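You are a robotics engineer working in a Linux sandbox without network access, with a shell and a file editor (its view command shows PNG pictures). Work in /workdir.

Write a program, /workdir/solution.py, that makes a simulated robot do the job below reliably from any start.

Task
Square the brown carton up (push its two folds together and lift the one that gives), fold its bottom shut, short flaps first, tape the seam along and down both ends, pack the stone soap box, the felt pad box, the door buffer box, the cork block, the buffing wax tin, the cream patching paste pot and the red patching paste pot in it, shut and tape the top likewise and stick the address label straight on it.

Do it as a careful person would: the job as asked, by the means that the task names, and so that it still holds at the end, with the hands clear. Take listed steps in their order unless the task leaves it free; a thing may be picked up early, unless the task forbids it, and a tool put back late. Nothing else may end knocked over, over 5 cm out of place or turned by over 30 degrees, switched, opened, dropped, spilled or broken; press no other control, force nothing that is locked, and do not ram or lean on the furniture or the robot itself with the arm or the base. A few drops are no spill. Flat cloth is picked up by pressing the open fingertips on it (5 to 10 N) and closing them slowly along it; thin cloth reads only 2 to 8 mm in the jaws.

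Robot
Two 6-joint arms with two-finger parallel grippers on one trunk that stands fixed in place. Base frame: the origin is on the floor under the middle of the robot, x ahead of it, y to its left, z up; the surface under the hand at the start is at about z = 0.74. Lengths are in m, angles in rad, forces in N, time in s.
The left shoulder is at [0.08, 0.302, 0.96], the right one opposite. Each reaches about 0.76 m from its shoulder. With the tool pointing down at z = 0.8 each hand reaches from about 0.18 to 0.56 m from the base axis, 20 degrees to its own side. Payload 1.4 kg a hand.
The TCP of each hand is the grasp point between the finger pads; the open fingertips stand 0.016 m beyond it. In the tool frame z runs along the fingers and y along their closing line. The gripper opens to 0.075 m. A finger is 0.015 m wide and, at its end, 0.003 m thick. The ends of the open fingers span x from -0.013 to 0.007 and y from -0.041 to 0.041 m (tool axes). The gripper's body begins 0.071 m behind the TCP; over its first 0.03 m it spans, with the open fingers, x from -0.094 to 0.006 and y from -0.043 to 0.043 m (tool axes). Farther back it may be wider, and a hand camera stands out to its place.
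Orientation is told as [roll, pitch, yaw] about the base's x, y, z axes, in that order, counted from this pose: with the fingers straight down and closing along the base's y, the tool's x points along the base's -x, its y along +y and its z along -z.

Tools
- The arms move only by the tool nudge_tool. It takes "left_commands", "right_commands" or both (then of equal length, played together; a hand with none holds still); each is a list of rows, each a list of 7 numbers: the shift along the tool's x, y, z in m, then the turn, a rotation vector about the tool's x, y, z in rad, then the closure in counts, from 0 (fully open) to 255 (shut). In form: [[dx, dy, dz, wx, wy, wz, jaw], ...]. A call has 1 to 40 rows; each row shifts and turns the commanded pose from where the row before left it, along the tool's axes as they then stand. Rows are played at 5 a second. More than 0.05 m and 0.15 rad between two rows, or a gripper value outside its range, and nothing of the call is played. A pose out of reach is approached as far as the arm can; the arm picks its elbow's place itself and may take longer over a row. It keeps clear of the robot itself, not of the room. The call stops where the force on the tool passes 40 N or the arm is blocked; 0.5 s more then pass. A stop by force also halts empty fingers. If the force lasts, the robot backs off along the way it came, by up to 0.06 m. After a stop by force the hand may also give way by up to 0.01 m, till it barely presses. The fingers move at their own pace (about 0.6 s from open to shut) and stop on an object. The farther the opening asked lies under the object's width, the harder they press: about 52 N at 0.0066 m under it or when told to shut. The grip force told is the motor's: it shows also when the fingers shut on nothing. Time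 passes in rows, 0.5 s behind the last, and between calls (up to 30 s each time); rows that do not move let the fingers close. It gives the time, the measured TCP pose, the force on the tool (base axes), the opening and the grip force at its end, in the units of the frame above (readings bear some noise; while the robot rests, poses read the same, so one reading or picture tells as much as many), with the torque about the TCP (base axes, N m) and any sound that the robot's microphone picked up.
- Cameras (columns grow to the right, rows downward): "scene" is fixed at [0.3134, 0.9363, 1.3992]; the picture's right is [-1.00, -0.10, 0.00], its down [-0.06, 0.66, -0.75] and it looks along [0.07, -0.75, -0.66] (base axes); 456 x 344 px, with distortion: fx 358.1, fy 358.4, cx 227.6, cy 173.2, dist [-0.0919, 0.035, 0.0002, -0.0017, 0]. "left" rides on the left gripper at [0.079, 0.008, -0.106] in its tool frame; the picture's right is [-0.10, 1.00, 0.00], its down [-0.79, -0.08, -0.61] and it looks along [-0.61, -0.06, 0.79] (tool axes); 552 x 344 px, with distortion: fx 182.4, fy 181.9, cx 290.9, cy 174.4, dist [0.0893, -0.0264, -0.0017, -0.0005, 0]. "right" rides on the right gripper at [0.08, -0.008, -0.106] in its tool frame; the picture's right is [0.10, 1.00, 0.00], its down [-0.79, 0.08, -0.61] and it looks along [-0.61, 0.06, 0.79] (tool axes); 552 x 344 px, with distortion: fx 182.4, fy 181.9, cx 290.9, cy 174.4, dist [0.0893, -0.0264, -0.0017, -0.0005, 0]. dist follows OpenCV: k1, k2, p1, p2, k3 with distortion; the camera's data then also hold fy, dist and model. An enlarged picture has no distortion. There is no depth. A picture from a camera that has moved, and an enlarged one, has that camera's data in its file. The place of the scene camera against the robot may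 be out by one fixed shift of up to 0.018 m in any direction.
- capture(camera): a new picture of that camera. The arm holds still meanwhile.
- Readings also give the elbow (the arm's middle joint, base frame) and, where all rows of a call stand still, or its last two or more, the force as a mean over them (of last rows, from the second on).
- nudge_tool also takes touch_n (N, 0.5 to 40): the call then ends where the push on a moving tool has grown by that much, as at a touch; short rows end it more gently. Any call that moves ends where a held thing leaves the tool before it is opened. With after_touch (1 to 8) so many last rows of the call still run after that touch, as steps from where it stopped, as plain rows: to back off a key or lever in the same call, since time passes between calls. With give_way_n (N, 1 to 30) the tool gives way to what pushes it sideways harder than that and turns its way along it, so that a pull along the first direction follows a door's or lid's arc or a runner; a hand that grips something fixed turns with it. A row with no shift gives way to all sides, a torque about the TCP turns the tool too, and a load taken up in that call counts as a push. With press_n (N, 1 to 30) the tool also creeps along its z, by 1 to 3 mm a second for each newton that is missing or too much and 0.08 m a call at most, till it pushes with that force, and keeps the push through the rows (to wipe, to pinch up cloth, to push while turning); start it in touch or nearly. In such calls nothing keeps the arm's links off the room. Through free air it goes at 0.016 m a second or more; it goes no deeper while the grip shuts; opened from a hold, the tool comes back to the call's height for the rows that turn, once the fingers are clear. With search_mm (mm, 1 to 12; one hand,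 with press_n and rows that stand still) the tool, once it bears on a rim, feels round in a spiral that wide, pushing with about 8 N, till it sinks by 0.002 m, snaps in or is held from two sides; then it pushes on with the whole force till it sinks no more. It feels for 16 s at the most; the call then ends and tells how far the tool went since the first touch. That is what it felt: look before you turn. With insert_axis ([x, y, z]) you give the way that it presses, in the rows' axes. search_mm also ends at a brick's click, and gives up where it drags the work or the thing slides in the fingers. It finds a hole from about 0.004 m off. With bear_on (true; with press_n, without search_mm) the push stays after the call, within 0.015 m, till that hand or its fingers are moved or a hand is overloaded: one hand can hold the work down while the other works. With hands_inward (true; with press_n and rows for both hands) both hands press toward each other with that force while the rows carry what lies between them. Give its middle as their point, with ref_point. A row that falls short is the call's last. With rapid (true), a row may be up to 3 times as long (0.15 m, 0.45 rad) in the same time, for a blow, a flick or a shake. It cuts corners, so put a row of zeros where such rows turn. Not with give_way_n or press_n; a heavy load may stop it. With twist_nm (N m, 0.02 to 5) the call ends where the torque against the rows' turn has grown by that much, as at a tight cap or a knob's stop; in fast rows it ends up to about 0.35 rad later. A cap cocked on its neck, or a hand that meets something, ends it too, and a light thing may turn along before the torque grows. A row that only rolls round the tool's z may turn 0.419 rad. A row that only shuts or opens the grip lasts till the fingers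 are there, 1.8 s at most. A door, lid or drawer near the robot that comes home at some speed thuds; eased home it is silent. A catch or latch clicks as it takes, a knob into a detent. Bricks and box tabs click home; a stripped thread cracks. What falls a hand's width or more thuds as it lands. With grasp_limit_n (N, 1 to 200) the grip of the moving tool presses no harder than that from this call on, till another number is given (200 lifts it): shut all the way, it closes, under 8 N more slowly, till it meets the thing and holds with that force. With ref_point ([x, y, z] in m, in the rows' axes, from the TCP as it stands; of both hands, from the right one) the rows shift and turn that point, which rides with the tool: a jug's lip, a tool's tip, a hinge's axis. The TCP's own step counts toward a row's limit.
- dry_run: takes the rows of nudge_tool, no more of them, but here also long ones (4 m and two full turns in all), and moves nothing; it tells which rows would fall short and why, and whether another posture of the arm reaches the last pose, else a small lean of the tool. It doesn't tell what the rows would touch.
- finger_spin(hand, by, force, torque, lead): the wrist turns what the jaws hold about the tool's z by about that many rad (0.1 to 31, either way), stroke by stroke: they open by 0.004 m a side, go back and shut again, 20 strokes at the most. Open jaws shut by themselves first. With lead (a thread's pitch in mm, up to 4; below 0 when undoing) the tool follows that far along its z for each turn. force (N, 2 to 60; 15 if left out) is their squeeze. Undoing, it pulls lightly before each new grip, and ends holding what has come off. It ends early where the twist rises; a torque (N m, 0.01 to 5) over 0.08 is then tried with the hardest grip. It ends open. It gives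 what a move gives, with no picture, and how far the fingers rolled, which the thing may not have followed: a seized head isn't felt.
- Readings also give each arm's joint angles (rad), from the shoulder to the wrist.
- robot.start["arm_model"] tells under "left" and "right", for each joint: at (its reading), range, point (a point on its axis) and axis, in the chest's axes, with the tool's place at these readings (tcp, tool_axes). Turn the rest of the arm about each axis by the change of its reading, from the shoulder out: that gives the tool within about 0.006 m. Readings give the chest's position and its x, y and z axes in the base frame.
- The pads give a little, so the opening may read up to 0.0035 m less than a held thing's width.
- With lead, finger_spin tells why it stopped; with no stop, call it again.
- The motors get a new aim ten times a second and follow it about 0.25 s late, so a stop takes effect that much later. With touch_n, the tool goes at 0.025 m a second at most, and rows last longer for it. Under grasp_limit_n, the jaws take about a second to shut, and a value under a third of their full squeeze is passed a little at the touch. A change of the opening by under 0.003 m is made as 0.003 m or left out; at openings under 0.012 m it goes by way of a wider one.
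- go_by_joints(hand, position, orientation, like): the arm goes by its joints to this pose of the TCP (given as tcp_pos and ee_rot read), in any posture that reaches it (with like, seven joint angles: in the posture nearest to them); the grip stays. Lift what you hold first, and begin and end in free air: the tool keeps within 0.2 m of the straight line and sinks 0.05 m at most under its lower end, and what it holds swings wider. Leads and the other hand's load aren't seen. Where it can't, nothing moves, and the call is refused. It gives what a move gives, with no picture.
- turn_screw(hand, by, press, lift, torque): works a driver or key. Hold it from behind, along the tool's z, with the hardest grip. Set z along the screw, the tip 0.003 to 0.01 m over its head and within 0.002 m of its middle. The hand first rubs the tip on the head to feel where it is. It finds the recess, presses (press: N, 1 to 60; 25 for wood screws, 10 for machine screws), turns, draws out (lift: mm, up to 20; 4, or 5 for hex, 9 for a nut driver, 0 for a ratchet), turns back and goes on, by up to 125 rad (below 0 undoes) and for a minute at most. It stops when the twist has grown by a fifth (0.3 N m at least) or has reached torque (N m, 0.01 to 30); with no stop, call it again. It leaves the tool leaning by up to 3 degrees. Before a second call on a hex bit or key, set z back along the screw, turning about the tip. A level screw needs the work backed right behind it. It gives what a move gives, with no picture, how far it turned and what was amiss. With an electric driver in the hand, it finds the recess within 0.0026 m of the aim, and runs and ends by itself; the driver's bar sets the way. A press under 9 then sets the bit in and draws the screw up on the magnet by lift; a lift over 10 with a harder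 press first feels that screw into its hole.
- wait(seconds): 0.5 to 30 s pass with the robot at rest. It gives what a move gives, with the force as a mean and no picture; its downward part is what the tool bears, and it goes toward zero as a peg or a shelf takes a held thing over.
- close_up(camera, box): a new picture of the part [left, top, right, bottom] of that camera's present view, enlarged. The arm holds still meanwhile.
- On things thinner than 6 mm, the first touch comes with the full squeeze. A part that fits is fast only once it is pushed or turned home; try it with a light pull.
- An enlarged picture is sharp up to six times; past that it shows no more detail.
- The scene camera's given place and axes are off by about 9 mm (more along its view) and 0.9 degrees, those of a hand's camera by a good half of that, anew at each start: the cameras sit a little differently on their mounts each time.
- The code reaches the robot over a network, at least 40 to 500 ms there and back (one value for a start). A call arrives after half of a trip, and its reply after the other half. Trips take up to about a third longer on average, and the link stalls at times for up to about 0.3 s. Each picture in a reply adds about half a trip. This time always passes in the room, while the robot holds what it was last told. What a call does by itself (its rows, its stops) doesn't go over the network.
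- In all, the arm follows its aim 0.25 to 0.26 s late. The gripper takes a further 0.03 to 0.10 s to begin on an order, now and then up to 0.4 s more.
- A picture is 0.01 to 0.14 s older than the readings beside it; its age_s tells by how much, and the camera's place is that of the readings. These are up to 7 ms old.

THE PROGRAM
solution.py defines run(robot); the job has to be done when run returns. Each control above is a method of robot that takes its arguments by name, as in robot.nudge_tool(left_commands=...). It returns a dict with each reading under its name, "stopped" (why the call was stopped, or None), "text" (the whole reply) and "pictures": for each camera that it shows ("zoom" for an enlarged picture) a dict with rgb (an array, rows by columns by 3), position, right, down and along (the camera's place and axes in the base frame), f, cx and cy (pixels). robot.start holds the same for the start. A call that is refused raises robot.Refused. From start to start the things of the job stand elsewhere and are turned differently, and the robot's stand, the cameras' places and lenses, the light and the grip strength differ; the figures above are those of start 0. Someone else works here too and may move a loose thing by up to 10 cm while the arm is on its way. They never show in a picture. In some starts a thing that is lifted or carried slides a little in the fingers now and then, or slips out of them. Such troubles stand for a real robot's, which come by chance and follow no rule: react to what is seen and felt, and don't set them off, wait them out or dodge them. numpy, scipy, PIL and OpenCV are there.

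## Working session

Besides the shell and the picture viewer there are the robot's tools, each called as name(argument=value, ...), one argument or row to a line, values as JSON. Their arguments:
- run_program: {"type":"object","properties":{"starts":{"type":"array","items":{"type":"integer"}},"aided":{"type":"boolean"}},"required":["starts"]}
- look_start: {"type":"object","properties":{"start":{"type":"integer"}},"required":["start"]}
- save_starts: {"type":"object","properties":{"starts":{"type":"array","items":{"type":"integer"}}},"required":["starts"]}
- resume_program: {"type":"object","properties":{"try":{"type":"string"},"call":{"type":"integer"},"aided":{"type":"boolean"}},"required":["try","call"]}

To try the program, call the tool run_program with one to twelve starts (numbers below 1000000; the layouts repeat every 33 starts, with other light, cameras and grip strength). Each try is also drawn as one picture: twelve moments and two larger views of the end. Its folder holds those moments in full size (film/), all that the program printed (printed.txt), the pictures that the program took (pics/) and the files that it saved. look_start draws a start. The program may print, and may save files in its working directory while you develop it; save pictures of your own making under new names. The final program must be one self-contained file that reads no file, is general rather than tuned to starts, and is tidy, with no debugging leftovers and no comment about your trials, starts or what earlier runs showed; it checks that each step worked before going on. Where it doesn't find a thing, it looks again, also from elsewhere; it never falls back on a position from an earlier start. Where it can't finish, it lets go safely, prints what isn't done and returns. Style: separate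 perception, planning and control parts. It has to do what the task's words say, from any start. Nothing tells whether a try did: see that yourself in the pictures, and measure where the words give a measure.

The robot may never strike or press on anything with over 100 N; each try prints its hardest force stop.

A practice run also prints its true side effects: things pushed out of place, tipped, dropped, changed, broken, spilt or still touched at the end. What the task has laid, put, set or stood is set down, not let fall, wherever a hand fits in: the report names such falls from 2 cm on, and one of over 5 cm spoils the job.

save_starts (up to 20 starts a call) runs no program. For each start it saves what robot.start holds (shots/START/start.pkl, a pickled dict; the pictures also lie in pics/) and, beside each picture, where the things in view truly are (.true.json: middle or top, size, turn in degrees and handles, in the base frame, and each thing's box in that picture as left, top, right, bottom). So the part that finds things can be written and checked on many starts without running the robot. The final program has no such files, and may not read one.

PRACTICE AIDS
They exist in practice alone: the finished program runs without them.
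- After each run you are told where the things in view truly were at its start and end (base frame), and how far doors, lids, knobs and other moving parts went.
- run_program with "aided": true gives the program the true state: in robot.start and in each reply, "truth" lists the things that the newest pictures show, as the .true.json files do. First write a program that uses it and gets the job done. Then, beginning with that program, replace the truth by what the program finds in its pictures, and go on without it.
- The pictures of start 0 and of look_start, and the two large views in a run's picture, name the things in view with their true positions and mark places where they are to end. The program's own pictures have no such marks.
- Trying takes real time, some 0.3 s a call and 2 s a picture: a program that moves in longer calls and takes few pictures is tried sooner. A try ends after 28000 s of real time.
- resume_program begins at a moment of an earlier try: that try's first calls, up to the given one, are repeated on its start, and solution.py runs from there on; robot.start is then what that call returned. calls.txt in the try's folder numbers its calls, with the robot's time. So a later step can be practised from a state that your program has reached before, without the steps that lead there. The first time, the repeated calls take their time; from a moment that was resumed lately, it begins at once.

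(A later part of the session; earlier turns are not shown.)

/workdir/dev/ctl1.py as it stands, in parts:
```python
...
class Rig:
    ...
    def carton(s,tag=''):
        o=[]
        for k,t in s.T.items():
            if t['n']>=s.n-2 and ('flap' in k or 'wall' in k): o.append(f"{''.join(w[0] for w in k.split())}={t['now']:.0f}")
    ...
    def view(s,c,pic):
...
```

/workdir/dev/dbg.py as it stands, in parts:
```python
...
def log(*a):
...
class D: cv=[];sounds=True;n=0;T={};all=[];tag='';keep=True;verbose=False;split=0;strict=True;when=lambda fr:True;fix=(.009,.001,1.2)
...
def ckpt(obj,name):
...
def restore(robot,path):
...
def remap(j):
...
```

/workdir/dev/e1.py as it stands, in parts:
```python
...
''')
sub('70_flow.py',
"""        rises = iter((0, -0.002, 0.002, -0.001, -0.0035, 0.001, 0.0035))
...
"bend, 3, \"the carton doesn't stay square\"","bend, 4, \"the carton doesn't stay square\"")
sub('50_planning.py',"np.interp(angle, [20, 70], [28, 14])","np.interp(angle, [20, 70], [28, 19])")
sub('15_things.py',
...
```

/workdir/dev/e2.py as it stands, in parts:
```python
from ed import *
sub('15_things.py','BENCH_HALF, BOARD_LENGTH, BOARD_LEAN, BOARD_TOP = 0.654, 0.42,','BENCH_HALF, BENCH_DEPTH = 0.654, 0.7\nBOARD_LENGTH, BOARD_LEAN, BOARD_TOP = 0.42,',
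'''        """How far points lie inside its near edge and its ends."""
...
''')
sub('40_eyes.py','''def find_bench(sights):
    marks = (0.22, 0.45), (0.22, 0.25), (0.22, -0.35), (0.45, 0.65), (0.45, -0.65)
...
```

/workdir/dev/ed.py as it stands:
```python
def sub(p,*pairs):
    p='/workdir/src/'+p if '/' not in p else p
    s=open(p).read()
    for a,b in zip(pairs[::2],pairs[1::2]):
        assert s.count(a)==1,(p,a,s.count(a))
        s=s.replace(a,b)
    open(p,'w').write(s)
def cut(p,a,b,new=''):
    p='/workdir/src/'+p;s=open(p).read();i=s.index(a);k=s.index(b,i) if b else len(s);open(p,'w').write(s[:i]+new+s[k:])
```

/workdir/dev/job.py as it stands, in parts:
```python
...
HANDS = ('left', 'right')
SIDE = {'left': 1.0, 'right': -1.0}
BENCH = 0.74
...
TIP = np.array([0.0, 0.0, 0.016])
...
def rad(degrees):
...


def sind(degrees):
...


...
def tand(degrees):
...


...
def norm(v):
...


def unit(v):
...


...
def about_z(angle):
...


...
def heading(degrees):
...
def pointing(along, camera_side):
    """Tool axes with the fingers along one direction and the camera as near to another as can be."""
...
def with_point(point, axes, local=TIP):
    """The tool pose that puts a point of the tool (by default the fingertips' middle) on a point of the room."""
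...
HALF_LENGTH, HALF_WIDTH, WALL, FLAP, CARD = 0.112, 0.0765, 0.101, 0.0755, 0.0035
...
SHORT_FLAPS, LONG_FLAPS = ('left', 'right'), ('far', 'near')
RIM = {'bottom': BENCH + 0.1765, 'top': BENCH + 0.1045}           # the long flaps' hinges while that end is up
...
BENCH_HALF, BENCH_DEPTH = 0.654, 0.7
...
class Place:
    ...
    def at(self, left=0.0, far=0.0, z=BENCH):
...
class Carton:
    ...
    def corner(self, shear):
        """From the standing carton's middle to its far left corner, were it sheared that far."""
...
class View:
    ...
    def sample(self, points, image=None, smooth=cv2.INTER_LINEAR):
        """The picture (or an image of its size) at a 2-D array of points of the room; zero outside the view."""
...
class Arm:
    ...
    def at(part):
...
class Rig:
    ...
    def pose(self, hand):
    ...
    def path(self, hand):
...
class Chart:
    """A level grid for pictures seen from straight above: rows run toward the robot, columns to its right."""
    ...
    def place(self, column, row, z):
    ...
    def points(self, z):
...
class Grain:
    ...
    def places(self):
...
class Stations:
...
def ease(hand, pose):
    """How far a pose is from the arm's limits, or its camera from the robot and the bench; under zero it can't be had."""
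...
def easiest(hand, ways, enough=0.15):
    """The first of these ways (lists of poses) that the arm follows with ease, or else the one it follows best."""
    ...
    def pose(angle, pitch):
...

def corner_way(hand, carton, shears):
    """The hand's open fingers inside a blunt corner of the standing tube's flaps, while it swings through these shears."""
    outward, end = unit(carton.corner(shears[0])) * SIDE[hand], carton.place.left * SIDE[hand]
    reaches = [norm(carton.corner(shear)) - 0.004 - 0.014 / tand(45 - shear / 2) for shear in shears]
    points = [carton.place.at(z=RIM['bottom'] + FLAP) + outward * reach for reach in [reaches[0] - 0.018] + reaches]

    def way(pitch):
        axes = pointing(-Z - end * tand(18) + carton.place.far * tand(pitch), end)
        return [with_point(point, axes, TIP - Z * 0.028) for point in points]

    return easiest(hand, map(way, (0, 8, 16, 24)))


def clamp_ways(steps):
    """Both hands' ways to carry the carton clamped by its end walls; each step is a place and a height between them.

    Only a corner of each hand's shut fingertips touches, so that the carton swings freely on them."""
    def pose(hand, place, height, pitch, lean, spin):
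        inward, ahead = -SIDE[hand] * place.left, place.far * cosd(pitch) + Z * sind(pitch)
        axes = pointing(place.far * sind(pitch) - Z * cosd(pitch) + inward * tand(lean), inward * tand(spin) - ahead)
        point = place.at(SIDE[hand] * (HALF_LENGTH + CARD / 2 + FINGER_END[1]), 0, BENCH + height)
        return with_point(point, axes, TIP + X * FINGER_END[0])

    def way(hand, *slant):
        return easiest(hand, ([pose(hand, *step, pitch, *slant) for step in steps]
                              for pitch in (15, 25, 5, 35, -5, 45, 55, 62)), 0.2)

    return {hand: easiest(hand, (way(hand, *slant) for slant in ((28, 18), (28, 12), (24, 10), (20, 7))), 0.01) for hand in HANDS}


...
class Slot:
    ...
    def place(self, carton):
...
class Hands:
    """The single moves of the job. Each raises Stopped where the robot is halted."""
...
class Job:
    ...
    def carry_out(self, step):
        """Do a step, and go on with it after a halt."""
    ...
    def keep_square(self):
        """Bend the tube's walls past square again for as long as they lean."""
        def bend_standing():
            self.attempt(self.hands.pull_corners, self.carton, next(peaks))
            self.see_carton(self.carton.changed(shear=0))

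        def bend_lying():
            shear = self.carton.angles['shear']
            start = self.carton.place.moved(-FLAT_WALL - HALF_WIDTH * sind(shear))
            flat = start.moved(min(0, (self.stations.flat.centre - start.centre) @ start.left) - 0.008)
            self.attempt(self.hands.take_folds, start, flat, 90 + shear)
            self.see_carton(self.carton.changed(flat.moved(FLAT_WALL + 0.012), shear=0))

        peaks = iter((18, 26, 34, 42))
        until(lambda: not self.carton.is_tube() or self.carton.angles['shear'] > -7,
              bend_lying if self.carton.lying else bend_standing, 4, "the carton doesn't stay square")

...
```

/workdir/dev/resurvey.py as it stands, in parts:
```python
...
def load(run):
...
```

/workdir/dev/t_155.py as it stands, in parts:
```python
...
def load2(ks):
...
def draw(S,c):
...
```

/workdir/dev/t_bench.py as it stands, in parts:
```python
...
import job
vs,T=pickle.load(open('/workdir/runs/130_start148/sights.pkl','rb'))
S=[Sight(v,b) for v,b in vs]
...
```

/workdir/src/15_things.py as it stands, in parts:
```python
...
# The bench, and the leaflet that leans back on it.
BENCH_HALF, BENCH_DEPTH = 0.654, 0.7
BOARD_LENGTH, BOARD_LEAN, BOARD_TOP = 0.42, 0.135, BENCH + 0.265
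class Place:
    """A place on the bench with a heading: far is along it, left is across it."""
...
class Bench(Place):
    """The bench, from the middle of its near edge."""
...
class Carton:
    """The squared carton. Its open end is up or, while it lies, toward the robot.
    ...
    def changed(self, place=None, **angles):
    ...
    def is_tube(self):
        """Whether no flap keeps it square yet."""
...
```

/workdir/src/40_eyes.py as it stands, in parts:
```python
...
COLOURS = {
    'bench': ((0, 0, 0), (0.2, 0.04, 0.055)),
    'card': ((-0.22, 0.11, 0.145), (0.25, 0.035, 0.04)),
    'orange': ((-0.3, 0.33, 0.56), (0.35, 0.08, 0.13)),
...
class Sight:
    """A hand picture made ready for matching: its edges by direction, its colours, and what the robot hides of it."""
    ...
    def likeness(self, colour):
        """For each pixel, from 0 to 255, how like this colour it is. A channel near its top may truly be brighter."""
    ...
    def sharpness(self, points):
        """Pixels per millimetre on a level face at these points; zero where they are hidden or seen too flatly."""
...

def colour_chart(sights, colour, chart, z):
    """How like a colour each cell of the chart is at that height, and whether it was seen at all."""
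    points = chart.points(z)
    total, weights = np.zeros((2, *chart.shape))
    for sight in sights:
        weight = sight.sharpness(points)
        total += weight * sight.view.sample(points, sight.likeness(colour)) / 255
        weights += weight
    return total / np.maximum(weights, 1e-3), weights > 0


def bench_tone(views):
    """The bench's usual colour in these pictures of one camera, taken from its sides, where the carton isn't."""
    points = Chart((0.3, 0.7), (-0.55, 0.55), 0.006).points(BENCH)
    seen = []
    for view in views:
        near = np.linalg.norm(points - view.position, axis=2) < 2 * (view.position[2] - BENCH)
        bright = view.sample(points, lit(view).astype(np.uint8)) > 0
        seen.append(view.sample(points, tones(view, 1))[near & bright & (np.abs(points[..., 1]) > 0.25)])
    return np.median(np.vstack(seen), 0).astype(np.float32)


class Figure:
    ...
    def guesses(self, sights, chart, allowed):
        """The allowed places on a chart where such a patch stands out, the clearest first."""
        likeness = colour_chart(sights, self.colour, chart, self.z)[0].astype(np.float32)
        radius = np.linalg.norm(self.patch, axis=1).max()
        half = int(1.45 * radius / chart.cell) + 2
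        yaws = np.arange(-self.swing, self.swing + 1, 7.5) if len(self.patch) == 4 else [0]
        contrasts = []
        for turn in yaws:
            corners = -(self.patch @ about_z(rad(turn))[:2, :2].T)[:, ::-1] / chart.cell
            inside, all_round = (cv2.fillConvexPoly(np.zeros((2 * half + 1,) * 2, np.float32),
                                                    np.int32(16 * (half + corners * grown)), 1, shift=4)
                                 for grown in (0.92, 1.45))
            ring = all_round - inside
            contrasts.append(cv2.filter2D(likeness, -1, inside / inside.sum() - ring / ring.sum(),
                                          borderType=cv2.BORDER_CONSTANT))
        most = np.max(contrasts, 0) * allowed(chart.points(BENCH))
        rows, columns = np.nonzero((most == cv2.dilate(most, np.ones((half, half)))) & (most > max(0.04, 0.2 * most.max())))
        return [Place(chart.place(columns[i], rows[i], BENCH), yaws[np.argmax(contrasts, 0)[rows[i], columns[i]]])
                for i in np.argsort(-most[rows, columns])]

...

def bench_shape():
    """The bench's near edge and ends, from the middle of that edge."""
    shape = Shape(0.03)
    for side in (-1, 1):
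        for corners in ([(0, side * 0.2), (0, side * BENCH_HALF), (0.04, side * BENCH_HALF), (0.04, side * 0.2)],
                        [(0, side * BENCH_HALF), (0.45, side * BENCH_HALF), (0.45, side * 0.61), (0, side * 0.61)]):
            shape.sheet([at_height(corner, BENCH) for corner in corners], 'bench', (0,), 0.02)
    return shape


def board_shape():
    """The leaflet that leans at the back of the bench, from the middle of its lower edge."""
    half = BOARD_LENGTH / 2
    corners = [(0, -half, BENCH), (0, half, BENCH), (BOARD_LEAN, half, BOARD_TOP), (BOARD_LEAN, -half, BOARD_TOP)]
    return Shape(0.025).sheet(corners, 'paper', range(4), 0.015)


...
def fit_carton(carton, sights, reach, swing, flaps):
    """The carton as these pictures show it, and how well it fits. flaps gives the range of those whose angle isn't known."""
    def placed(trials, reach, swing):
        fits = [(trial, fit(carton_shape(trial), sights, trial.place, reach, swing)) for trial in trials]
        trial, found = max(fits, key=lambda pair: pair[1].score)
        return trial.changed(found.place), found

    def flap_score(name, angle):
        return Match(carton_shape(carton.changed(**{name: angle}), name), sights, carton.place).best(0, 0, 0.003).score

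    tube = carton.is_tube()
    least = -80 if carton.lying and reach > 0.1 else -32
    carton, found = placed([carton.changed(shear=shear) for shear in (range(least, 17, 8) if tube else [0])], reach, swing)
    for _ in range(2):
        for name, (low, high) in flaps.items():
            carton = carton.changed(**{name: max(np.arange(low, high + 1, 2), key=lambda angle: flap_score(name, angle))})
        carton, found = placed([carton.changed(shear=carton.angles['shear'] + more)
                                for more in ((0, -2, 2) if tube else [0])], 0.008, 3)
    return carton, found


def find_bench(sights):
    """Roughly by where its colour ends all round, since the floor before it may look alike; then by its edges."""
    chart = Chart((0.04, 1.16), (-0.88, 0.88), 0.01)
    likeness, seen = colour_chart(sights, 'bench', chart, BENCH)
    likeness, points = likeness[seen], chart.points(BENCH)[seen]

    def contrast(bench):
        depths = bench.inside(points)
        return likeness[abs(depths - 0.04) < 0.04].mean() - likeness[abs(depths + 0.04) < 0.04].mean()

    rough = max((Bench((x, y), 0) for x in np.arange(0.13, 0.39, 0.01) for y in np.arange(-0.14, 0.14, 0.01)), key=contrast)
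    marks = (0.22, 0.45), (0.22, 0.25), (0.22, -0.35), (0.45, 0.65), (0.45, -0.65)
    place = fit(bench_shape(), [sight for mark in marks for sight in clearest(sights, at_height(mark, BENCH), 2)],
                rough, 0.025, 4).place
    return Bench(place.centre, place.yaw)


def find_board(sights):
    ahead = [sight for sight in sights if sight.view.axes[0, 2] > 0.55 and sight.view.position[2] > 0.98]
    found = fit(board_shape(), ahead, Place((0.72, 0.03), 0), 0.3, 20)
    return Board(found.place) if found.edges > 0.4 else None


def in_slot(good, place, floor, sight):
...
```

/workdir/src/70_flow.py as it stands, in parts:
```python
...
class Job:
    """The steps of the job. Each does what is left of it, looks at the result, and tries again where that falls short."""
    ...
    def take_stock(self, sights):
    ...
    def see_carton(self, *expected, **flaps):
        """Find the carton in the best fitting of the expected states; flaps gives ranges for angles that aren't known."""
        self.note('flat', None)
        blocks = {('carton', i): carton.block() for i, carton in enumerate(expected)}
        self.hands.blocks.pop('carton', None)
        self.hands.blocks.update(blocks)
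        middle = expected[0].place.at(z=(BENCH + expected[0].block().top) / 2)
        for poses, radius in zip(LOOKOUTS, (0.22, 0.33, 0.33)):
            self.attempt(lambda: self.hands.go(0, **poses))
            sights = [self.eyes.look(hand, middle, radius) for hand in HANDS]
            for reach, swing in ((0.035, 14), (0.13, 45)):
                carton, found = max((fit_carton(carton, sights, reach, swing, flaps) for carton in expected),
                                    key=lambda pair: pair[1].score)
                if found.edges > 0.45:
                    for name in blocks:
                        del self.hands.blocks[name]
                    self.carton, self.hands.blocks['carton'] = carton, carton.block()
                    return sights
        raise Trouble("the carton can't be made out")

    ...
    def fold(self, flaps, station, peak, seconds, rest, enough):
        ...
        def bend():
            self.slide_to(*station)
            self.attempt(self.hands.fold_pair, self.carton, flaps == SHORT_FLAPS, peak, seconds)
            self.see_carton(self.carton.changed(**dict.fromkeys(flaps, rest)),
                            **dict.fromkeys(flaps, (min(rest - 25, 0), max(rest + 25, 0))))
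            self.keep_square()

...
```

View /workdir/tmp/m.png

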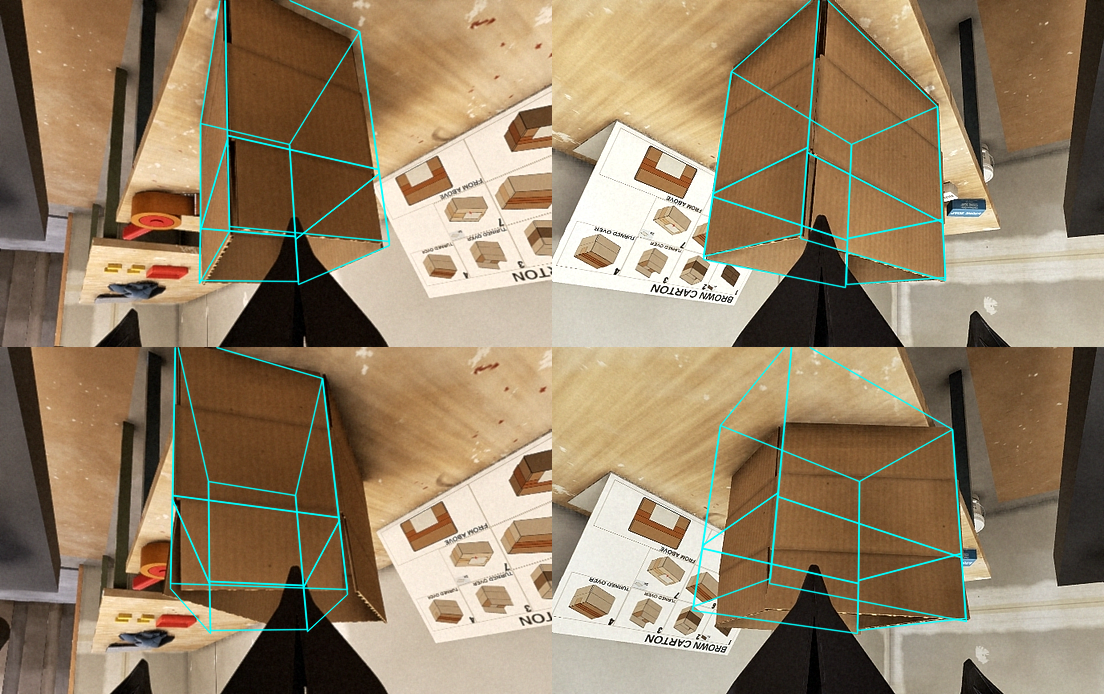

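```bash
cd /workdir/dev; grep -h "see<turn bottom  " ../runs/1[12]*/log.txt | awk '{print $7}' | sort | uniq -c | tr '\n' ' '; cat > t_b5.py <<'EOF'
from job import *
import pickle,time
ch=Chart((0.04,1.16),(-0.88,0.88),0.005)
pts=ch.points(BENCH)
def rough(col,seen,c=.03):
    sm=cv2.GaussianBlur(col,(0,0),1)
    ok=cv2.erode(seen.astype(np.uint8),np.ones((5,5)))
    best=[]
    g=[np.linalg.norm(np.gradient(sm,axis=a)/[3,1,1],axis=2) for a in(0,1)]
    st=[ok*(x/(x+c)) for x in (np.maximum(g[0]-g[1],0),np.maximum(g[1]-g[0],0))]
    xs,ys=np.meshgrid(np.arange(.13,.39,.005),np.arange(-.14,.14,.005));out=[]
    for yaw in np.arange(-4,4.1,.5):
        R=about_z(rad(yaw))[:2,:2];sc=0
        for k,P in enumerate(([(f,l) for f in(0,BENCH_DEPTH) for l in np.arange(-.64,.65,.02)],[(f,l) for l in(-BENCH_HALF,BENCH_HALF) for f in np.arange(.01,.7,.02)])):
            P=np.array(P)@R.T
            rows=(ch.x-xs.ravel()[:,None]-P[:,0])/ch.cell;cols=(ch.y-ys.ravel()[:,None]-P[:,1])/ch.cell
            sc=sc+cv2.remap(st[k].astype(np.float32),cols.astype(np.float32),rows.astype(np.float32),cv2.INTER_LINEAR).mean(1)
        out.append(sc)
    out=np.array(out);i,k=np.unravel_index(out.argmax(),out.shape);x,y=xs.ravel()[k],ys.ravel()[k]
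    return x,y,-4+.5*i,out.max(),out[:,abs(xs.ravel()-x)>.025].max(),out[:,abs(ys.ravel()-y)>.025].max()
for n,old,(lk,seen),col in pickle.load(open('../tmp/benches.pkl','rb')):
    r=rough(col,seen);print(n[4:],'%.0f %.0f %.1f  s%.2f/%.2f/%.2f'%((r[0]-old[0])*1e3,(r[1]-old[1])*1e3,r[2]-old[2],*r[3:]),end=' | ')
EOF
PYTHONPATH=.:$PYTHONPATH python3 t_b5.py
```

```text
      1 0.22/e0.19/v0.90       1 0.25/e0.19/v0.87       1 0.25/e0.20/v0.87       1 0.25/e0.26/v0.91       1 0.26/e0.18/v0.87       1 0.26/e0.18/v0.92       1 0.26/e0.26/v0.91       1 0.32/e0.25/v0.93       1 0.32/e0.26/v0.92       1 0.33/e0.26/v0.91       1 0.34/e0.27/v0.91       1 0.38/e0.27/v0.92       1 0.65/e0.55/v0.84       1 0.68/e0.57/v0.85       1 0.68/e0.58/v0.87       1 0.72/e0.57/v0.83       1 0.73/e0.58/v0.84       1 0.74/e0.58/v0.84       1 0.75/e0.59/v0.84       1 0.77/e0.62/v0.86       1 0.78/e0.57/v0.82       1 0.78/e0.58/v0.85       1 0.79/e0.57/v0.86       1 0.80/e0.57/v0.87       1 0.83/e0.58/v0.83       1 0.84/e0.60/v0.84       1 0.85/e0.63/v0.85       1 0.86/e0.58/v0.83 start148 -2 4 -0.5  s0.95/0.71/0.64 | start33 -1 2 -0.2  s1.00/0.63/0.57 | start36 -2 8 -0.1  s0.85/0.58/0.58 | start39 -3 2 0.0  s0.84/0.65/0.53 | start43 1 -1 0.0  s0.92/0.74/0.55 | start44 -2 5 -0.2  s1.04/0.68/0.61 | start49 -2 4 -0.5  s0.94/0.72/0.64 | start51 -1 8 -0.2  s0.95/0.61/0.54 | start55 -1 2 -0.5  s1.03/0.68/0.69 | start59 3 -0 -0.2  s0.96/0.67/0.71 | start60 -0 3 -0.1  s0.92/0.66/0.55 | start62 -3 -0 0.0  s0.99/0.63/0.70 | start65 -3 -0 -0.3  s0.90/0.71/0.56 | start74 1 -1 0.1  s0.97/0.65/0.59 | start75 -4 7 -0.1  s0.83/0.63/0.58 | start76 -4 0 0.0  s0.86/0.60/0.57 | start78 -3 5 -0.1  s0.92/0.65/0.54 | start79 0 3 0.1  s1.04/0.69/0.59 | start80 -1 6 -0.2  s0.96/0.63/0.60 | start81 -2 6 -0.2  s0.98/0.65/0.58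 | start83 1 1 -0.4  s0.97/0.67/0.57 | start85 -0 2 -0.1  s0.99/0.64/0.56 | start86 -3 4 -0.3  s0.91/0.58/0.55 | start87 -3 6 -0.1  s0.97/0.62/0.61 | start89 -1 6 -0.1  s0.96/0.63/0.59 | start107 1 3 0.1  s0.98/0.67/0.54 | start109 -5 1 -0.5  s0.93/0.72/0.59 | start111 1 5 -0.2  s0.93/0.64/0.58 | start90 -3 2 -0.0  s1.05/0.69/0.57 | start91 -4 3 -0.2  s0.97/0.67/0.58 | start94 -2 4 0.0  s1.02/0.73/0.59 | start96 -2 4 -0.3  s0.94/0.60/0.55 | start97 -1 -3 -0.1  s0.91/0.69/0.56 | start100 -3 1 0.2  s0.98/0.64/0.56 | start101 1 1 0.1  s1.05/0.68/0.59 | start102 -1 8 -0.1  s0.84/0.58/0.55 | start103 -1 2 -0.4  s0.94/0.64/0.57 | start104 -3 -2 -0.0  s0.98/0.63/0.56 | start105 -3 1 -0.1  s0.87/0.67/0.53 | start106 0 -2 0.0  s1.04/0.67/0.60 | start108 -4 7 -0.2  s0.91/0.64/0.60 | start112 1 2 -0.0  s0.99/0.70/0.59 | start122 1 6 -0.1  s1.00/0.67/0.56 | start123 -2 1 -0.1  s1.01/0.66/0.56 | start127 -2 5 -0.4  s0.98/0.69/0.59 | start155 0 7 -0.1  s0.95/0.61/0.58 | 
```

```bash
cd /workdir/dev; grep -h "see<turn bottom  " ../runs/1[12]*/log.txt | grep -o ") s-*[0-9]*\|) 0" | sort | uniq -c | tr '\n' ' '; grep -n "colour_chart\|bench_shape\|'bench'" ../src/*.py; cat > e3.py <<'EOF'
from ed import *
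sub('15_things.py','BENCH_HALF, BENCH_DEPTH = 0.654, 0.7','BENCH_HALF, BENCH_DEPTH = 0.652, 0.7')
cut('40_eyes.py','def bench_shape():','def board_shape():','')
cut('40_eyes.py','def find_bench(sights):','def find_board(sights):','''def find_bench(sights):
    """The bench, by its whole outline as seen from above: the floor before it may have much the same colour."""
    chart = Chart((0.04, 1.16), (-0.88, 0.88), 0.005)
    colours, seen = from_above(sights, Sight.colours, chart, BENCH)
    colours, seen = cv2.GaussianBlur(colours, (0, 0), 1), cv2.erode(seen.astype(np.uint8), np.ones((5, 5)))
    steep = [np.linalg.norm(np.gradient(colours, axis=axis) / [3, 1, 1], axis=2) for axis in (0, 1)]
    strengths = [np.maximum(steep[axis] - steep[1 - axis], 0) for axis in (0, 1)]
    edges = [np.float32(seen * strength / (strength + 0.03)) for strength in strengths]
    outlines = ([(far, left) for far in (0, BENCH_DEPTH) for left in np.linspace(-BENCH_HALF, BENCH_HALF, 65)],
                [(far, left) for far in np.linspace(0, BENCH_DEPTH, 35) for left in (-BENCH_HALF, BENCH_HALF)])
    middles = np.array([(x, y) for x in np.arange(0.13, 0.39, chart.cell) for y in np.arange(-0.14, 0.14, chart.cell)])

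    def score(edge, outline, yaw):
        cells = ([chart.x, chart.y] - middles[:, None] - outline @ about_z(rad(yaw))[:2, :2].T) / chart.cell
        return cv2.remap(edge, np.float32(cells[..., ::-1]), None, cv2.INTER_LINEAR).mean(1)

    yaws = np.arange(-4, 4.1, 0.5)
    scores = np.array([sum(score(edge, outline, yaw) for edge, outline in zip(edges, outlines)) for yaw in yaws])
    i, k = np.unravel_index(scores.argmax(), scores.shape)
    return Bench(middles[k], yaws[i])


''')
cut('40_eyes.py','def colour_chart(','def bench_tone(','''def from_above(sights, picture_of, chart, z):
    """A picture of each sight, all laid on a chart at that height and blended; and which cells were seen at all."""
    points, total, weights = chart.points(z), 0, 0
    for sight in sights:
        weight = sight.sharpness(points)[..., None]
        total, weights = total + weight * np.atleast_3d(sight.view.sample(points, picture_of(sight))), weights + weight
    return np.float32(total / np.maximum(weights, 1e-3)).squeeze(), weights.squeeze() > 0


''')
sub('40_eyes.py',"colour_chart(sights, self.colour, chart, self.z)[0].astype(np.float32)","from_above(sights, lambda sight: sight.likeness(self.colour), chart, self.z)[0] / 255",
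"    'bench': ((0, 0, 0), (0.2, 0.04, 0.055)),\n","",
"least = -80 if carton.lying and reach > 0.1 else -32","least = -32 if reach < 0.1 else -80 if carton.lying else -56")
sub('70_flow.py','((0.035, 14), (0.13, 45))','((0.035, 14), (0.13, 55))',
'''            self.see_carton(self.carton.changed(**dict.fromkeys(flaps, rest)),
                            **dict.fromkeys(flaps, (min(rest - 25, 0), max(rest + 25, 0))))
''','''            bent = self.carton.changed(**dict.fromkeys(flaps, rest))
            expected = [bent, self.carton] if self.carton.is_tube() else [bent]          # a tube may shear instead
            self.see_carton(*expected, **dict.fromkeys(flaps, (min(rest - 25, 0), max(rest + 25, 0))))
''')
EOF
PYTHONPATH=.:$PYTHONPATH python3 e3.py && python3 build.py; grep -n "def sample" -A10 ../src/*.py; cat > t_b6.py <<'EOF'
from t_155 import *
D.keep=False
vs,T=pickle.load(open('/workdir/runs/130_start148/sights.pkl','rb'));S=[Sight(v,b) for v,b in vs]
k=Job.__new__(Job);k.hands=Hands(None);k.places={};t=time.time();k.take_stock(S);print(time.time()-t,fmt(k.bench),*[str(t)[:5]+fmt(p) for t,p in k.places.items()])
S=load2((287,288));c0=Carton(Place((.413,.002),14.2),'bottom',False,shear=-6)
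for reach,swing in((0.035,14),(0.13,55)):
    for c1 in (c0.changed(left=90,right=90),c0):
        t=time.time();c,f=dbg._fc(c1,S,reach,swing,dict(left=(0,115),right=(0,115)));print(reach,fmt(c.place),c.angles,round(f.score,2),round(f.edges,2),time.time()-t)
cv2.imwrite('/workdir/tmp/m.png',draw(S,c))
for yaw in(-30,-10,14,35,57,70):
  for sh in(-20,-40,-55):
    cc=Carton(Place((.44,.025),yaw),'bottom',False,shear=sh)
    print(yaw,sh,[round(min(ease(h,p) for p in corner_way(h,cc,np.linspace(sh,18,12))),2) for h in HANDS],end=' | ')
  print()
EOF
sed -i '1a import dbg' t_b6.py; PYTHONPATH=.:$PYTHONPATH python3 t_b6.py
```

```text
      1 ) s-14       1 ) s-18       2 ) s-2       1 ) s10       6 ) s2       5 ) s4 ../src/40_eyes.py:3:    'bench': ((0, 0, 0), (0.2, 0.04, 0.055)),
../src/40_eyes.py:258:def colour_chart(sights, colour, chart, z):
../src/40_eyes.py:290:        likeness = colour_chart(sights, self.colour, chart, self.z)[0].astype(np.float32)
../src/40_eyes.py:358:def bench_shape():
../src/40_eyes.py:364:            shape.sheet([at_height(corner, BENCH) for corner in corners], 'bench', (0,), 0.02)
../src/40_eyes.py:414:    likeness, seen = colour_chart(sights, 'bench', chart, BENCH)
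../src/40_eyes.py:423:    place = fit(bench_shape(), [sight for mark in marks for sight in clearest(sights, at_height(mark, BENCH), 2)],
../src/20_control.py:60:    def sample(self, points, image=None, smooth=cv2.INTER_LINEAR):
../src/20_control.py-61-        """The picture (or an image of its size) at a 2-D array of points of the room; zero outside the view."""
../src/20_control.py-62-        pixels = self.project(points).astype(np.float32)
../src/20_control.py-63-        pixels[(points - self.position) @ self.axes[:, 2] < 0.01] = -10
../src/20_control.py-64-        return cv2.remap(self.rgb if image is None else image, pixels[..., 0], pixels[..., 1], smooth)
../src/20_control.py-65-
../src/20_control.py-66-
../src/20_control.py-67-class Arm:
../src/20_control.py-68-    """One arm: how its readings differ from the truth, and what it was last told."""
../src/20_control.py-69-
../src/20_control.py-70-    def __init__(self, hand, start):
--
../src/40_eyes.py:181:            def sampled(image, points, layers=0):
../src/40_eyes.py-182-                pixels = np.clip(view.pixels(middles[:, None] + points @ turn @ view.axes), 0, [columns - 1, rows - 1])
../src/40_eyes.py-183-                pixels[..., 1] += layers * rows
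../src/40_eyes.py-184-                return cv2.remap(image, pixels.astype(np.float32), None, cv2.INTER_LINEAR).mean(1) if len(points) else 0
../src/40_eyes.py-185-
../src/40_eyes.py-186-            ends = [view.pixels(middles.mean(0) + (edges[:, 0] + edges[:, 1] * step) @ turn @ view.axes) for step in (0, 0.002)]
../src/40_eyes.py-187-            ways = np.round(np.arctan2(*(ends[1] - ends[0]).T[::-1]) / np.pi * DIRECTIONS) % DIRECTIONS
../src/40_eyes.py-188-            share = len(edges) / max(6, sum(len(part[1]) for part in self.parts))
../src/40_eyes.py-189-            total[0] += share * sampled(blur(sight), edges[:, 0], ways) / 255
../src/40_eyes.py-190-            for colour, on, beside in patches:
../src/40_eyes.py-191-                likeness = sight.likeness(colour)
23.648962020874023 (180,50,0.5) label(507,-380,8.0) door (423,387,10.3) gun(429,-203,7.2) red p(557,223,0.0) stone(426,484,19.8) cream(608,339,0.0) flat(297,69,2.6) buffi(330,359,0.0) felt (538,480,-69.1) cork (327,531,-53.4)
287 moved [-0.001  0.002  0.004]
288 moved [-0.003 -0.    -0.002]
0.035 (376,-17,15.9) {'shear': 0, 'left': np.int64(10), 'right': np.int64(64), 'far': 0.0, 'near': 0.0} 0.41 0.39 1.140685796737671
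0.035 (372,-18,13.6) {'shear': 0, 'left': np.int64(10), 'right': np.int64(64), 'far': 0.0, 'near': 0.0} 0.44 0.42 2.235330104827881
0.13 (331,2,-4.4) {'shear': 0, 'left': np.int64(20), 'right': np.int64(58), 'far': 0.0, 'near': 0.0} 0.4 0.37 1.8183772563934326
0.13 (440,30,57.7) {'shear': -42, 'left': np.int64(12), 'right': np.int64(4), 'far': 0.0, 'near': 0.0} 0.6 0.55 9.0020010471344
-30 -20 [0.11, 0.38] | -30 -40 [0.07, 0.32] | -30 -55 [0.09, 0.24] | 
-10 -20 [0.17, 0.32] | -10 -40 [0.43, 0.26] | -10 -55 [0.45, 0.18] | 
14 -20 [0.31, 0.35] | 14 -40 [0.28, 0.32] | 14 -55 [0.29, 0.27] | 
35 -20 [0.33, 0.15] | 35 -40 [0.3, 0.35] | 35 -55 [0.29, 0.34] | 
57 -20 [0.43, -0.16] | 57 -40 [0.39, -0.15] | 57 -55 [0.36, -0.15] | 
70 -20 [0.44, -0.42] | 70 -40 [0.4, -0.42] | 70 -55 [0.36, -0.42] | 
```

View /workdir/tmp/m.png

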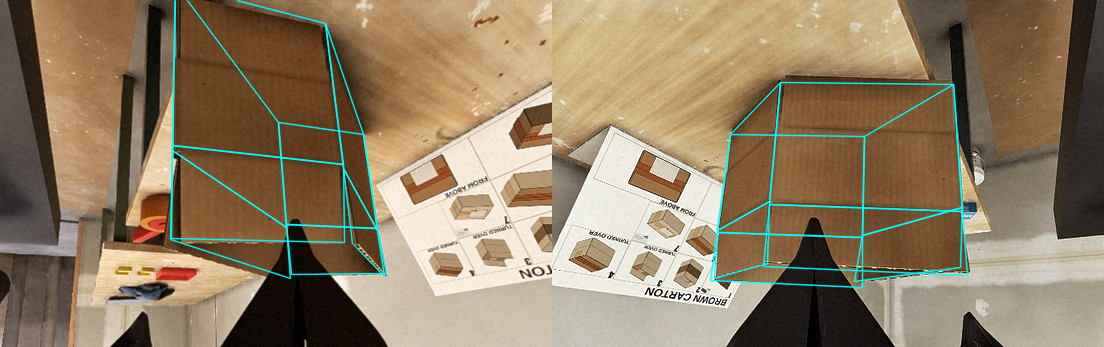

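```bash
cd /workdir/dev; grep -h "see<\(raise_walls\|bend_lying\) bottom lying" ../runs/1[12]*/log.txt | grep -o ") s-*[0-9]*\|) 0" | sort | uniq -c | tr '\n' ' '; cat > e4.py <<'EOF'
from ed import *
cut('50_planning.py','def corner_way(','def clamp_ways(','''def corner_way(hand, carton, shears):
    """The hand's open fingers inside a blunt corner of the standing tube's flaps, while it swings through these shears."""
    outward = unit(carton.corner(shears[0])) * SIDE[hand]
    reaches = [norm(carton.corner(shear)) - 0.004 - 0.014 / tand(45 - shear / 2) for shear in shears]
    entry = reaches[0] - 0.018 - FLAP * sind(max(0, *(carton.angles[name] for name in SHORT_FLAPS))) * 0.7
    points = [carton.place.at(z=RIM['bottom'] + FLAP) + outward * reach for reach in [entry] + reaches]

    def way(yaw, pitch):
        end = heading(yaw + 90) * SIDE[hand]
        axes = pointing(-Z - end * tand(18) + heading(yaw) * tand(pitch), end)
        return [with_point(point, axes, TIP - Z * 0.028) for point in points]

    return easiest(hand, (way(carton.place.yaw - turn, pitch) for turn in (0, 20, 40) for pitch in (0, 8, 16, 24)))


''')
sub('70_flow.py',"self.carton.angles['shear'] > -7","self.carton.angles['shear'] > -5")
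EOF
PYTHONPATH=.:$PYTHONPATH python3 e4.py && python3 build.py; python3 - <<'EOF'
from job import *
for yaw in(-30,-10,14,35,57,70):
  for sh in(-6,-20,-40,-55):
    cc=Carton(Place((.44,.025),yaw),'bottom',False,shear=sh)
    print(yaw,sh,[round(min(ease(h,p) for p in corner_way(h,cc,np.linspace(sh,18,12))),2) for h in HANDS],end=' | ')
  print()
EOF
sed -n 67,100p ../src/20_control.py; cd ..; cat > solution.py <<'EOF'
import sys; sys.path.insert(0,'/workdir/dev')
from dbg import *
def run(robot):
    j=restore(robot,'131_start155/ck_r1.pkl');j.rig.reply=robot.start;D.n=244
    for h in HANDS: j.rig.arms[h].goal=j.rig.pose(h)
    c=j.carton=Carton(Place((.413,.002),14.2),'bottom',False,shear=-6)
    try:
        j.see_carton(c.changed(left=90,right=90),c,left=(0,115),right=(0,115))
        j.keep_square();ckpt(j,'sq')
        j.carry_out(j.fold_shut)
    except Exception as e: log('FAILED',repr(e),*D.fits)
EOF
```

```text
      1 ) s-2       1 ) s-78      18 ) s2       9 ) s4 -30 -6 [0.16, 0.41] | -30 -20 [0.11, 0.38] | -30 -40 [0.07, 0.32] | -30 -55 [0.09, 0.24] | 
-10 -6 [0.24, 0.34] | -10 -20 [0.17, 0.32] | -10 -40 [0.43, 0.26] | -10 -55 [0.45, 0.18] | 
14 -6 [0.33, 0.36] | 14 -20 [0.31, 0.35] | 14 -40 [0.28, 0.32] | 14 -55 [0.29, 0.27] | 
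35 -6 [0.35, 0.32] | 35 -20 [0.33, 0.15] | 35 -40 [0.3, 0.35] | 35 -55 [0.29, 0.34] | 
57 -6 [0.45, 0.25] | 57 -20 [0.43, 0.25] | 57 -40 [0.39, 0.25] | 57 -55 [0.36, 0.25] | 
70 -6 [0.47, 0.21] | 70 -20 [0.44, 0.25] | 70 -40 [0.4, 0.27] | 70 -55 [0.36, 0.26] | 
class Arm:
    """One arm: how its readings differ from the truth, and what it was last told."""

    def __init__(self, hand, start):
        self.hand = hand
        self.offset = np.zeros(6)
        self.give = rad([0.0, 0.02, 0.17, 0.08, 0.0, 0.12])
        self.play = np.zeros(6)
        self.aim = self.read_pose(start)
        camera = View(start['pictures'][hand], hand)
        self.mount = self.aim[1].T @ (camera.position - self.aim[0]), self.aim[1].T @ camera.axes
        self.goal = self.aim
        self.lag, self.trim = np.zeros(6), np.zeros(6)
        self.opening = OPEN
        self.push, self.push_point = ZERO, TIP
        self.carried = []

    def read_pose(self, reply):
        axes = Rotation.from_euler('xyz', reply[self.hand + '_ee_rot']).as_matrix() @ DOWN
        return np.array(reply[self.hand + '_tcp_pos'], float), axes

    def read_joints(self, reply):
        return (solve_arm(self.hand, self.read_pose(reply))[0] + np.delete(reply[self.hand + '_joint angles'], 2)) / 2

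    def loads(self):
        return [(self.push, self.push_point)] + self.carried

    def bending(self, q, loads):
        """True joint angles less the read ones, the moment on each joint, and the loads' share of the motors' torque."""
        weight, exerted = joint_torques(self.hand, q, loads)
        moment = weight - exerted
        return self.offset + self.give * moment + self.play * np.tanh(moment / 0.05), moment, exerted

    def true_pose(self, q, loads):
```

resume_program(
  try="128_start155",
  call=244,
  aided=true,
)

```text
start 155: the program ran to its end; ended at 685 s after 35 calls; force stops 0; side effects: none; picture: runs/132_start155/film.png
truly, at the start (base frame, m): stone soap box middle [0.344, 0.462, 0.754], turned -29.0 degrees; brown carton inside top [0.44, 0.155, 0.818], turned -90.0 degrees; felt pad box middle [0.49, 0.51, 0.756], turned 140.0 degrees; door buffer box middle [0.671, 0.221, 0.752], turned 13.0 degrees; cork block middle [0.662, 0.002, 0.753], turned 145.0 degrees; buffing wax tin middle [0.456, 0.381, 0.755], turned -111.0 degrees; patching paste pot middle [0.62, 0.431, 0.76], turned -41.0 degrees; patching paste pot middle [0.502, 0.306, 0.76], turned 99.0 degrees; address label middle [0.56, -0.365, 0.815], turned -90.0 degrees; brown carton back bottom flap middle [0.396, 0.005, 0.751], turned to 0.0 degrees (shut 90.0, open 0.0); brown carton front bottom flap middle [0.396, 0.155, 0.742], turned to 0.0 degrees (shut 90.0, open 0.0); brown carton left bottom flap middle [0.4, 0.19, 0.748], turned to 0.0 degrees (shut 90.0, open 0.0); brown carton back wall middle [0.485, 0.005, 0.751], turned to 178.0 degrees (shut 90.0, open 0.0); brown carton left wall middle [0.485, 0.19, 0.748], turned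 to 2.0 degrees (shut 90.0, open 0.0); brown carton back top flap middle [0.574, 0.005, 0.751], turned to 0.0 degrees (shut 90.0, open 0.0); brown carton front top flap middle [0.574, 0.155, 0.742], turned to 0.0 degrees (shut 90.0, open 0.0)
truly, at the end (base frame, m): brown carton middle [0.361, 0.003, 0.866], turned -33.0 degrees; stone soap box middle [0.344, 0.462, 0.754], turned -29.0 degrees; brown carton inside top [0.403, 0.068, 0.911], turned -33.0 degrees; felt pad box middle [0.49, 0.51, 0.756], turned 140.0 degrees; door buffer box middle [0.373, 0.361, 0.752], turned 11.0 degrees; cork block middle [0.514, 0.42, 0.753], turned 35.0 degrees; buffing wax tin middle [0.454, 0.38, 0.755], turned -111.0 degrees; patching paste pot middle [0.62, 0.431, 0.76], turned -41.0 degrees; patching paste pot middle [0.505, 0.303, 0.76], turned 100.0 degrees; address label middle [0.56, -0.365, 0.815], turned -90.0 degrees; brown carton left bottom flap middle [0.344, 0.081, 0.951], turned to 11.8 degrees (shut 90.0, open 0.0); brown carton left wall middle [0.342, 0.089, 0.866], turned to 49.9 degrees (shut 90.0, open 0.0); brown carton front bottom flap middle [0.357, -0.003, 0.955], turned to -10.9 degrees (shut 90.0, open 0.0); brown carton back bottom flap middle [0.507, 0.051, 0.955], turned to -1.4 degrees (shut 90.0, open 0.0); brown carton left top flap middle [0.342, 0.088, 0.782], turned to 1.1 degrees (shut 90.0, open 0.0); brown carton right bottom flap middle [0.526, -0.033, 0.951], turned to 4.3 degrees (shut 90.0, open 0.0)
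truly, parts that move: brown carton back bottom flap turns from 90 (shut) to 0 (open) degrees: 0 at the start, -4.9 to 0.2 on the way, -1.4 at the end; brown carton front bottom flap turns from 90 (shut) to 0 (open) degrees: 0 at the start, -23.6 to 1.3 on the way, -10.9 at the end; brown carton left bottom flap turns from 90 (shut) to 0 (open) degrees: 0 at the start, 0 to 24.8 on the way, 11.8 at the end; brown carton back wall turns from 90 (shut) to 0 (open) degrees: 178 at the start, 45 to 178 on the way, 130.1 at the end; brown carton left wall turns from 90 (shut) to 0 (open) degrees: 2 at the start, 2 to 135 on the way, 49.9 at the end; brown carton back top flap turns from 90 (shut) to 0 (open) degrees: 0 at the start, -0.7 to 2.5 on the way, 2.5 at the end; brown carton front top flap turns from 90 (shut) to 0 (open) degrees: 0 at the start, -13.1 to 1.2 on the way, -0.6 at the end; brown carton left top flap turns from 90 (shut) to 0 (open) degrees: 0 at the start, 0 to 3.8 on the way, 1.1 at the end
Recovering at 633 s: stopped in row 1 (left hand): the arm was blocked (arm near the other arm).
Recovering at 648 s: out of reach: row 1 (row 1: the arm would meet the other arm.
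Recovering at 662 s: out of reach: row 1 (row 1: the arm would meet the other arm.
Recovering at 677 s: out of reach: row 1 (row 1: the arm would meet the other arm.
```

```bash
cd /workdir; cat runs/132_start155/log.txt
```

```text
#247 t=614 see<run bottom  (436,27,56.3) s-38 l12 r8 0.40/e0.37/v0.83 0.42/e0.39/v0.87 0.38/e0.36/v0.84 0.60/e0.58/v0.89 err(48,14,1.0) W=49.9 fbf=-11 lbf=12 rbf=4 |[363, 1, 866] y-33 t90
    #248 NOTE right hand out of reach, approached as far as the arm can: row 10 (row 10: the arm would meet the other arm; short by 0.003 m and 0.017 rad)
  STOP #248 pull_corners:2042 out of reach: row 10 (row 10: the arm would meet the other arm; short by 0.003 m and 0.017 rad)
#248 t=631     L[432,77,1030] e[0,0,0] F[-7,5,-5] w22 R[452,-23,1029] e[0,0,0] F[-6,-4,-5] w22 W=49.9 fbf=-11 lbf=12 rbf=4 |[363,1,866] y-33 t90
    #249 NOTE left hand out of reach, approached as far as the arm can: row 1 (row 1: the arm would meet the other arm; short by 0.007 m and 0.035 rad)
    #249 NOTE right hand out of reach, approached as far as the arm can: row 1 (row 1: the arm would meet the other arm; short by 0.01 m and 0.087 rad)
  STOP #249 pull_corners:2042 out of reach: row 1 (row 1: the arm would meet the other arm; short by 0.007 m and 0.035 rad)
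#249 t=632     L[432,77,1030] e[0,0,0] F[-6,5,-6] w22 R[449,-25,1028] e[0,0,0] F[-9,-6,-5] w22 W=49.9 fbf=-11 lbf=12 rbf=4 |[363,1,866] y-33 t90
  STOP #250 pull_corners:2042 stopped in row 1 (left hand): the arm was blocked (arm near the other arm); the commanded pose is now the measured one
#250 t=633     L[433,78,1030] e[0,0,0] F[0,1,0] w22 R[449,-25,1028] e[0,0,0] F[-1,-1,0] w22 W=49.9 fbf=-11 lbf=12 rbf=4 |[363,1,866] y-33 t90
#250 back_off
#255 t=640 see<bend_standing bottom  (437,24,56.2) s-36 l12 r8 0.56/e0.55/v0.90 err(50,16,1.1) W=49.9 fbf=-11 lbf=12 rbf=4 |[363, 1, 866] y-33 t90
    #256 NOTE right hand out of reach, approached as far as the arm can: row 10 (row 10: the arm would meet the other arm; short by 0.016 m and 0.087 rad)
  STOP #256 pull_corners:2042 out of reach: row 10 (row 10: the arm would meet the other arm; short by 0.016 m and 0.087 rad)
#256 t=645     L[426,71,1030] e[0,0,0] F[-6,4,-5] w22 R[440,-32,1029] e[0,0,0] F[-8,-5,-5] w22 W=49.9 fbf=-11 lbf=12 rbf=4 |[363,1,866] y-33 t90
    #257 NOTE right hand out of reach, approached as far as the arm can: row 1 (row 1: the arm would meet the other arm; short by 0.016 m and 0.122 rad)
  STOP #257 pull_corners:2042 out of reach: row 1 (row 1: the arm would meet the other arm; short by 0.016 m and 0.122 rad)
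#257 t=646     L[428,72,1031] e[0,0,0] F[-5,4,-5] w22 R[439,-33,1028] e[0,0,0] F[-8,-4,-5] w22 W=49.9 fbf=-11 lbf=12 rbf=4 |[363,1,866] y-33 t90
    #258 NOTE right hand out of reach, approached as far as the arm can: row 1 (row 1: the arm would meet the other arm; short by 0.012 m and 0.07 rad)
  STOP #258 pull_corners:2042 out of reach: row 1 (row 1: the arm would meet the other arm; short by 0.012 m and 0.07 rad)
#258 t=648     L[430,71,1032] e[0,0,0] F[3,-3,2] w22 R[441,-28,1029] e[0,0,0] F[-7,-5,-5] w22 W=49.9 fbf=-11 lbf=12 rbf=4 |[363,1,866] y-33 t90
#258 back_off
#263 t=654 see<bend_standing bottom  (424,28,57.2) s-32 l12 r8 0.51/e0.48/v0.90 err(38,21,0.1) W=49.9 fbf=-11 lbf=12 rbf=4 |[363, 1, 866] y-33 t90
    #264 NOTE right hand out of reach, approached as far as the arm can: row 10 (row 10: the arm would meet the other arm; short by 0.014 m and 0.087 rad)
  STOP #264 pull_corners:2042 out of reach: row 10 (row 10: the arm would meet the other arm; short by 0.014 m and 0.087 rad)
#264 t=660     L[412,80,1029] e[0,0,0] F[-6,5,-5] w22 R[431,-32,1028] e[0,0,0] F[-6,-4,-4] w22 W=49.9 fbf=-11 lbf=12 rbf=4 |[363,1,866] y-33 t90
    #265 NOTE right hand out of reach, approached as far as the arm can: row 1 (row 1: the arm would meet the other arm; short by 0.016 m and 0.087 rad)
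  STOP #265 pull_corners:2042 out of reach: row 1 (row 1: the arm would meet the other arm; short by 0.016 m and 0.087 rad)
#265 t=661     L[412,80,1030] e[0,0,0] F[-6,4,-6] w22 R[430,-33,1028] e[0,0,0] F[-7,-4,-5] w22 W=49.9 fbf=-11 lbf=12 rbf=4 |[363,1,866] y-33 t90
    #266 NOTE right hand out of reach, approached as far as the arm can: row 1 (row 1: the arm would meet the other arm; short by 0.018 m and 0.07 rad)
  STOP #266 pull_corners:2042 out of reach: row 1 (row 1: the arm would meet the other arm; short by 0.018 m and 0.07 rad)
#266 t=662     L[412,80,1029] e[0,0,0] F[-7,5,-4] w22 R[430,-33,1028] e[0,0,0] F[-7,-4,-4] w22 W=49.9 fbf=-11 lbf=12 rbf=4 |[363,1,866] y-33 t90
#266 back_off
#271 t=669 see<bend_standing bottom  (437,24,56.2) s-36 l12 r8 0.56/e0.55/v0.90 err(50,16,1.1) W=49.9 fbf=-11 lbf=12 rbf=4 |[363, 1, 866] y-33 t90
    #272 NOTE right hand out of reach, approached as far as the arm can: row 10 (row 10: the arm would meet the other arm; short by 0.021 m and 0.122 rad)
  STOP #272 pull_corners:2042 out of reach: row 10 (row 10: the arm would meet the other arm; short by 0.021 m and 0.122 rad)
#272 t=675     L[427,70,1028] e[0,0,0] F[-6,5,-5] w22 R[437,-37,1027] e[0,0,0] F[-7,-4,-5] w22 W=49.9 fbf=-11 lbf=12 rbf=4 |[363,1,866] y-33 t90
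    #273 NOTE right hand out of reach, approached as far as the arm can: row 1 (row 1: the arm would meet the other arm; short by 0.021 m and 0.14 rad)
  STOP #273 pull_corners:2042 out of reach: row 1 (row 1: the arm would meet the other arm; short by 0.021 m and 0.14 rad)
#273 t=676     L[428,70,1028] e[0,0,0] F[7,-4,4] w22 R[437,-37,1028] e[0,0,0] F[-7,-4,-5] w22 W=49.9 fbf=-11 lbf=12 rbf=4 |[363,1,866] y-33 t90
    #274 NOTE right hand out of reach, approached as far as the arm can: row 1 (row 1: the arm would meet the other arm; short by 0.015 m and 0.087 rad)
  STOP #274 pull_corners:2042 out of reach: row 1 (row 1: the arm would meet the other arm; short by 0.015 m and 0.087 rad)
#274 t=677     L[430,72,1029] e[0,0,0] F[8,-6,5] w22 R[441,-31,1027] e[0,0,0] F[-7,-5,-5] w22 W=49.9 fbf=-11 lbf=12 rbf=4 |[363,1,866] y-33 t90
#274 back_off
#279 t=684 see<bend_standing bottom  (436,25,56.0) s-36 l12 r8 0.55/e0.54/v0.91 err(49,15,1.4) W=49.9 fbf=-11 lbf=12 rbf=4 |[363, 1, 866] y-33 t90
FAILED Trouble("the carton doesn't stay square")
```

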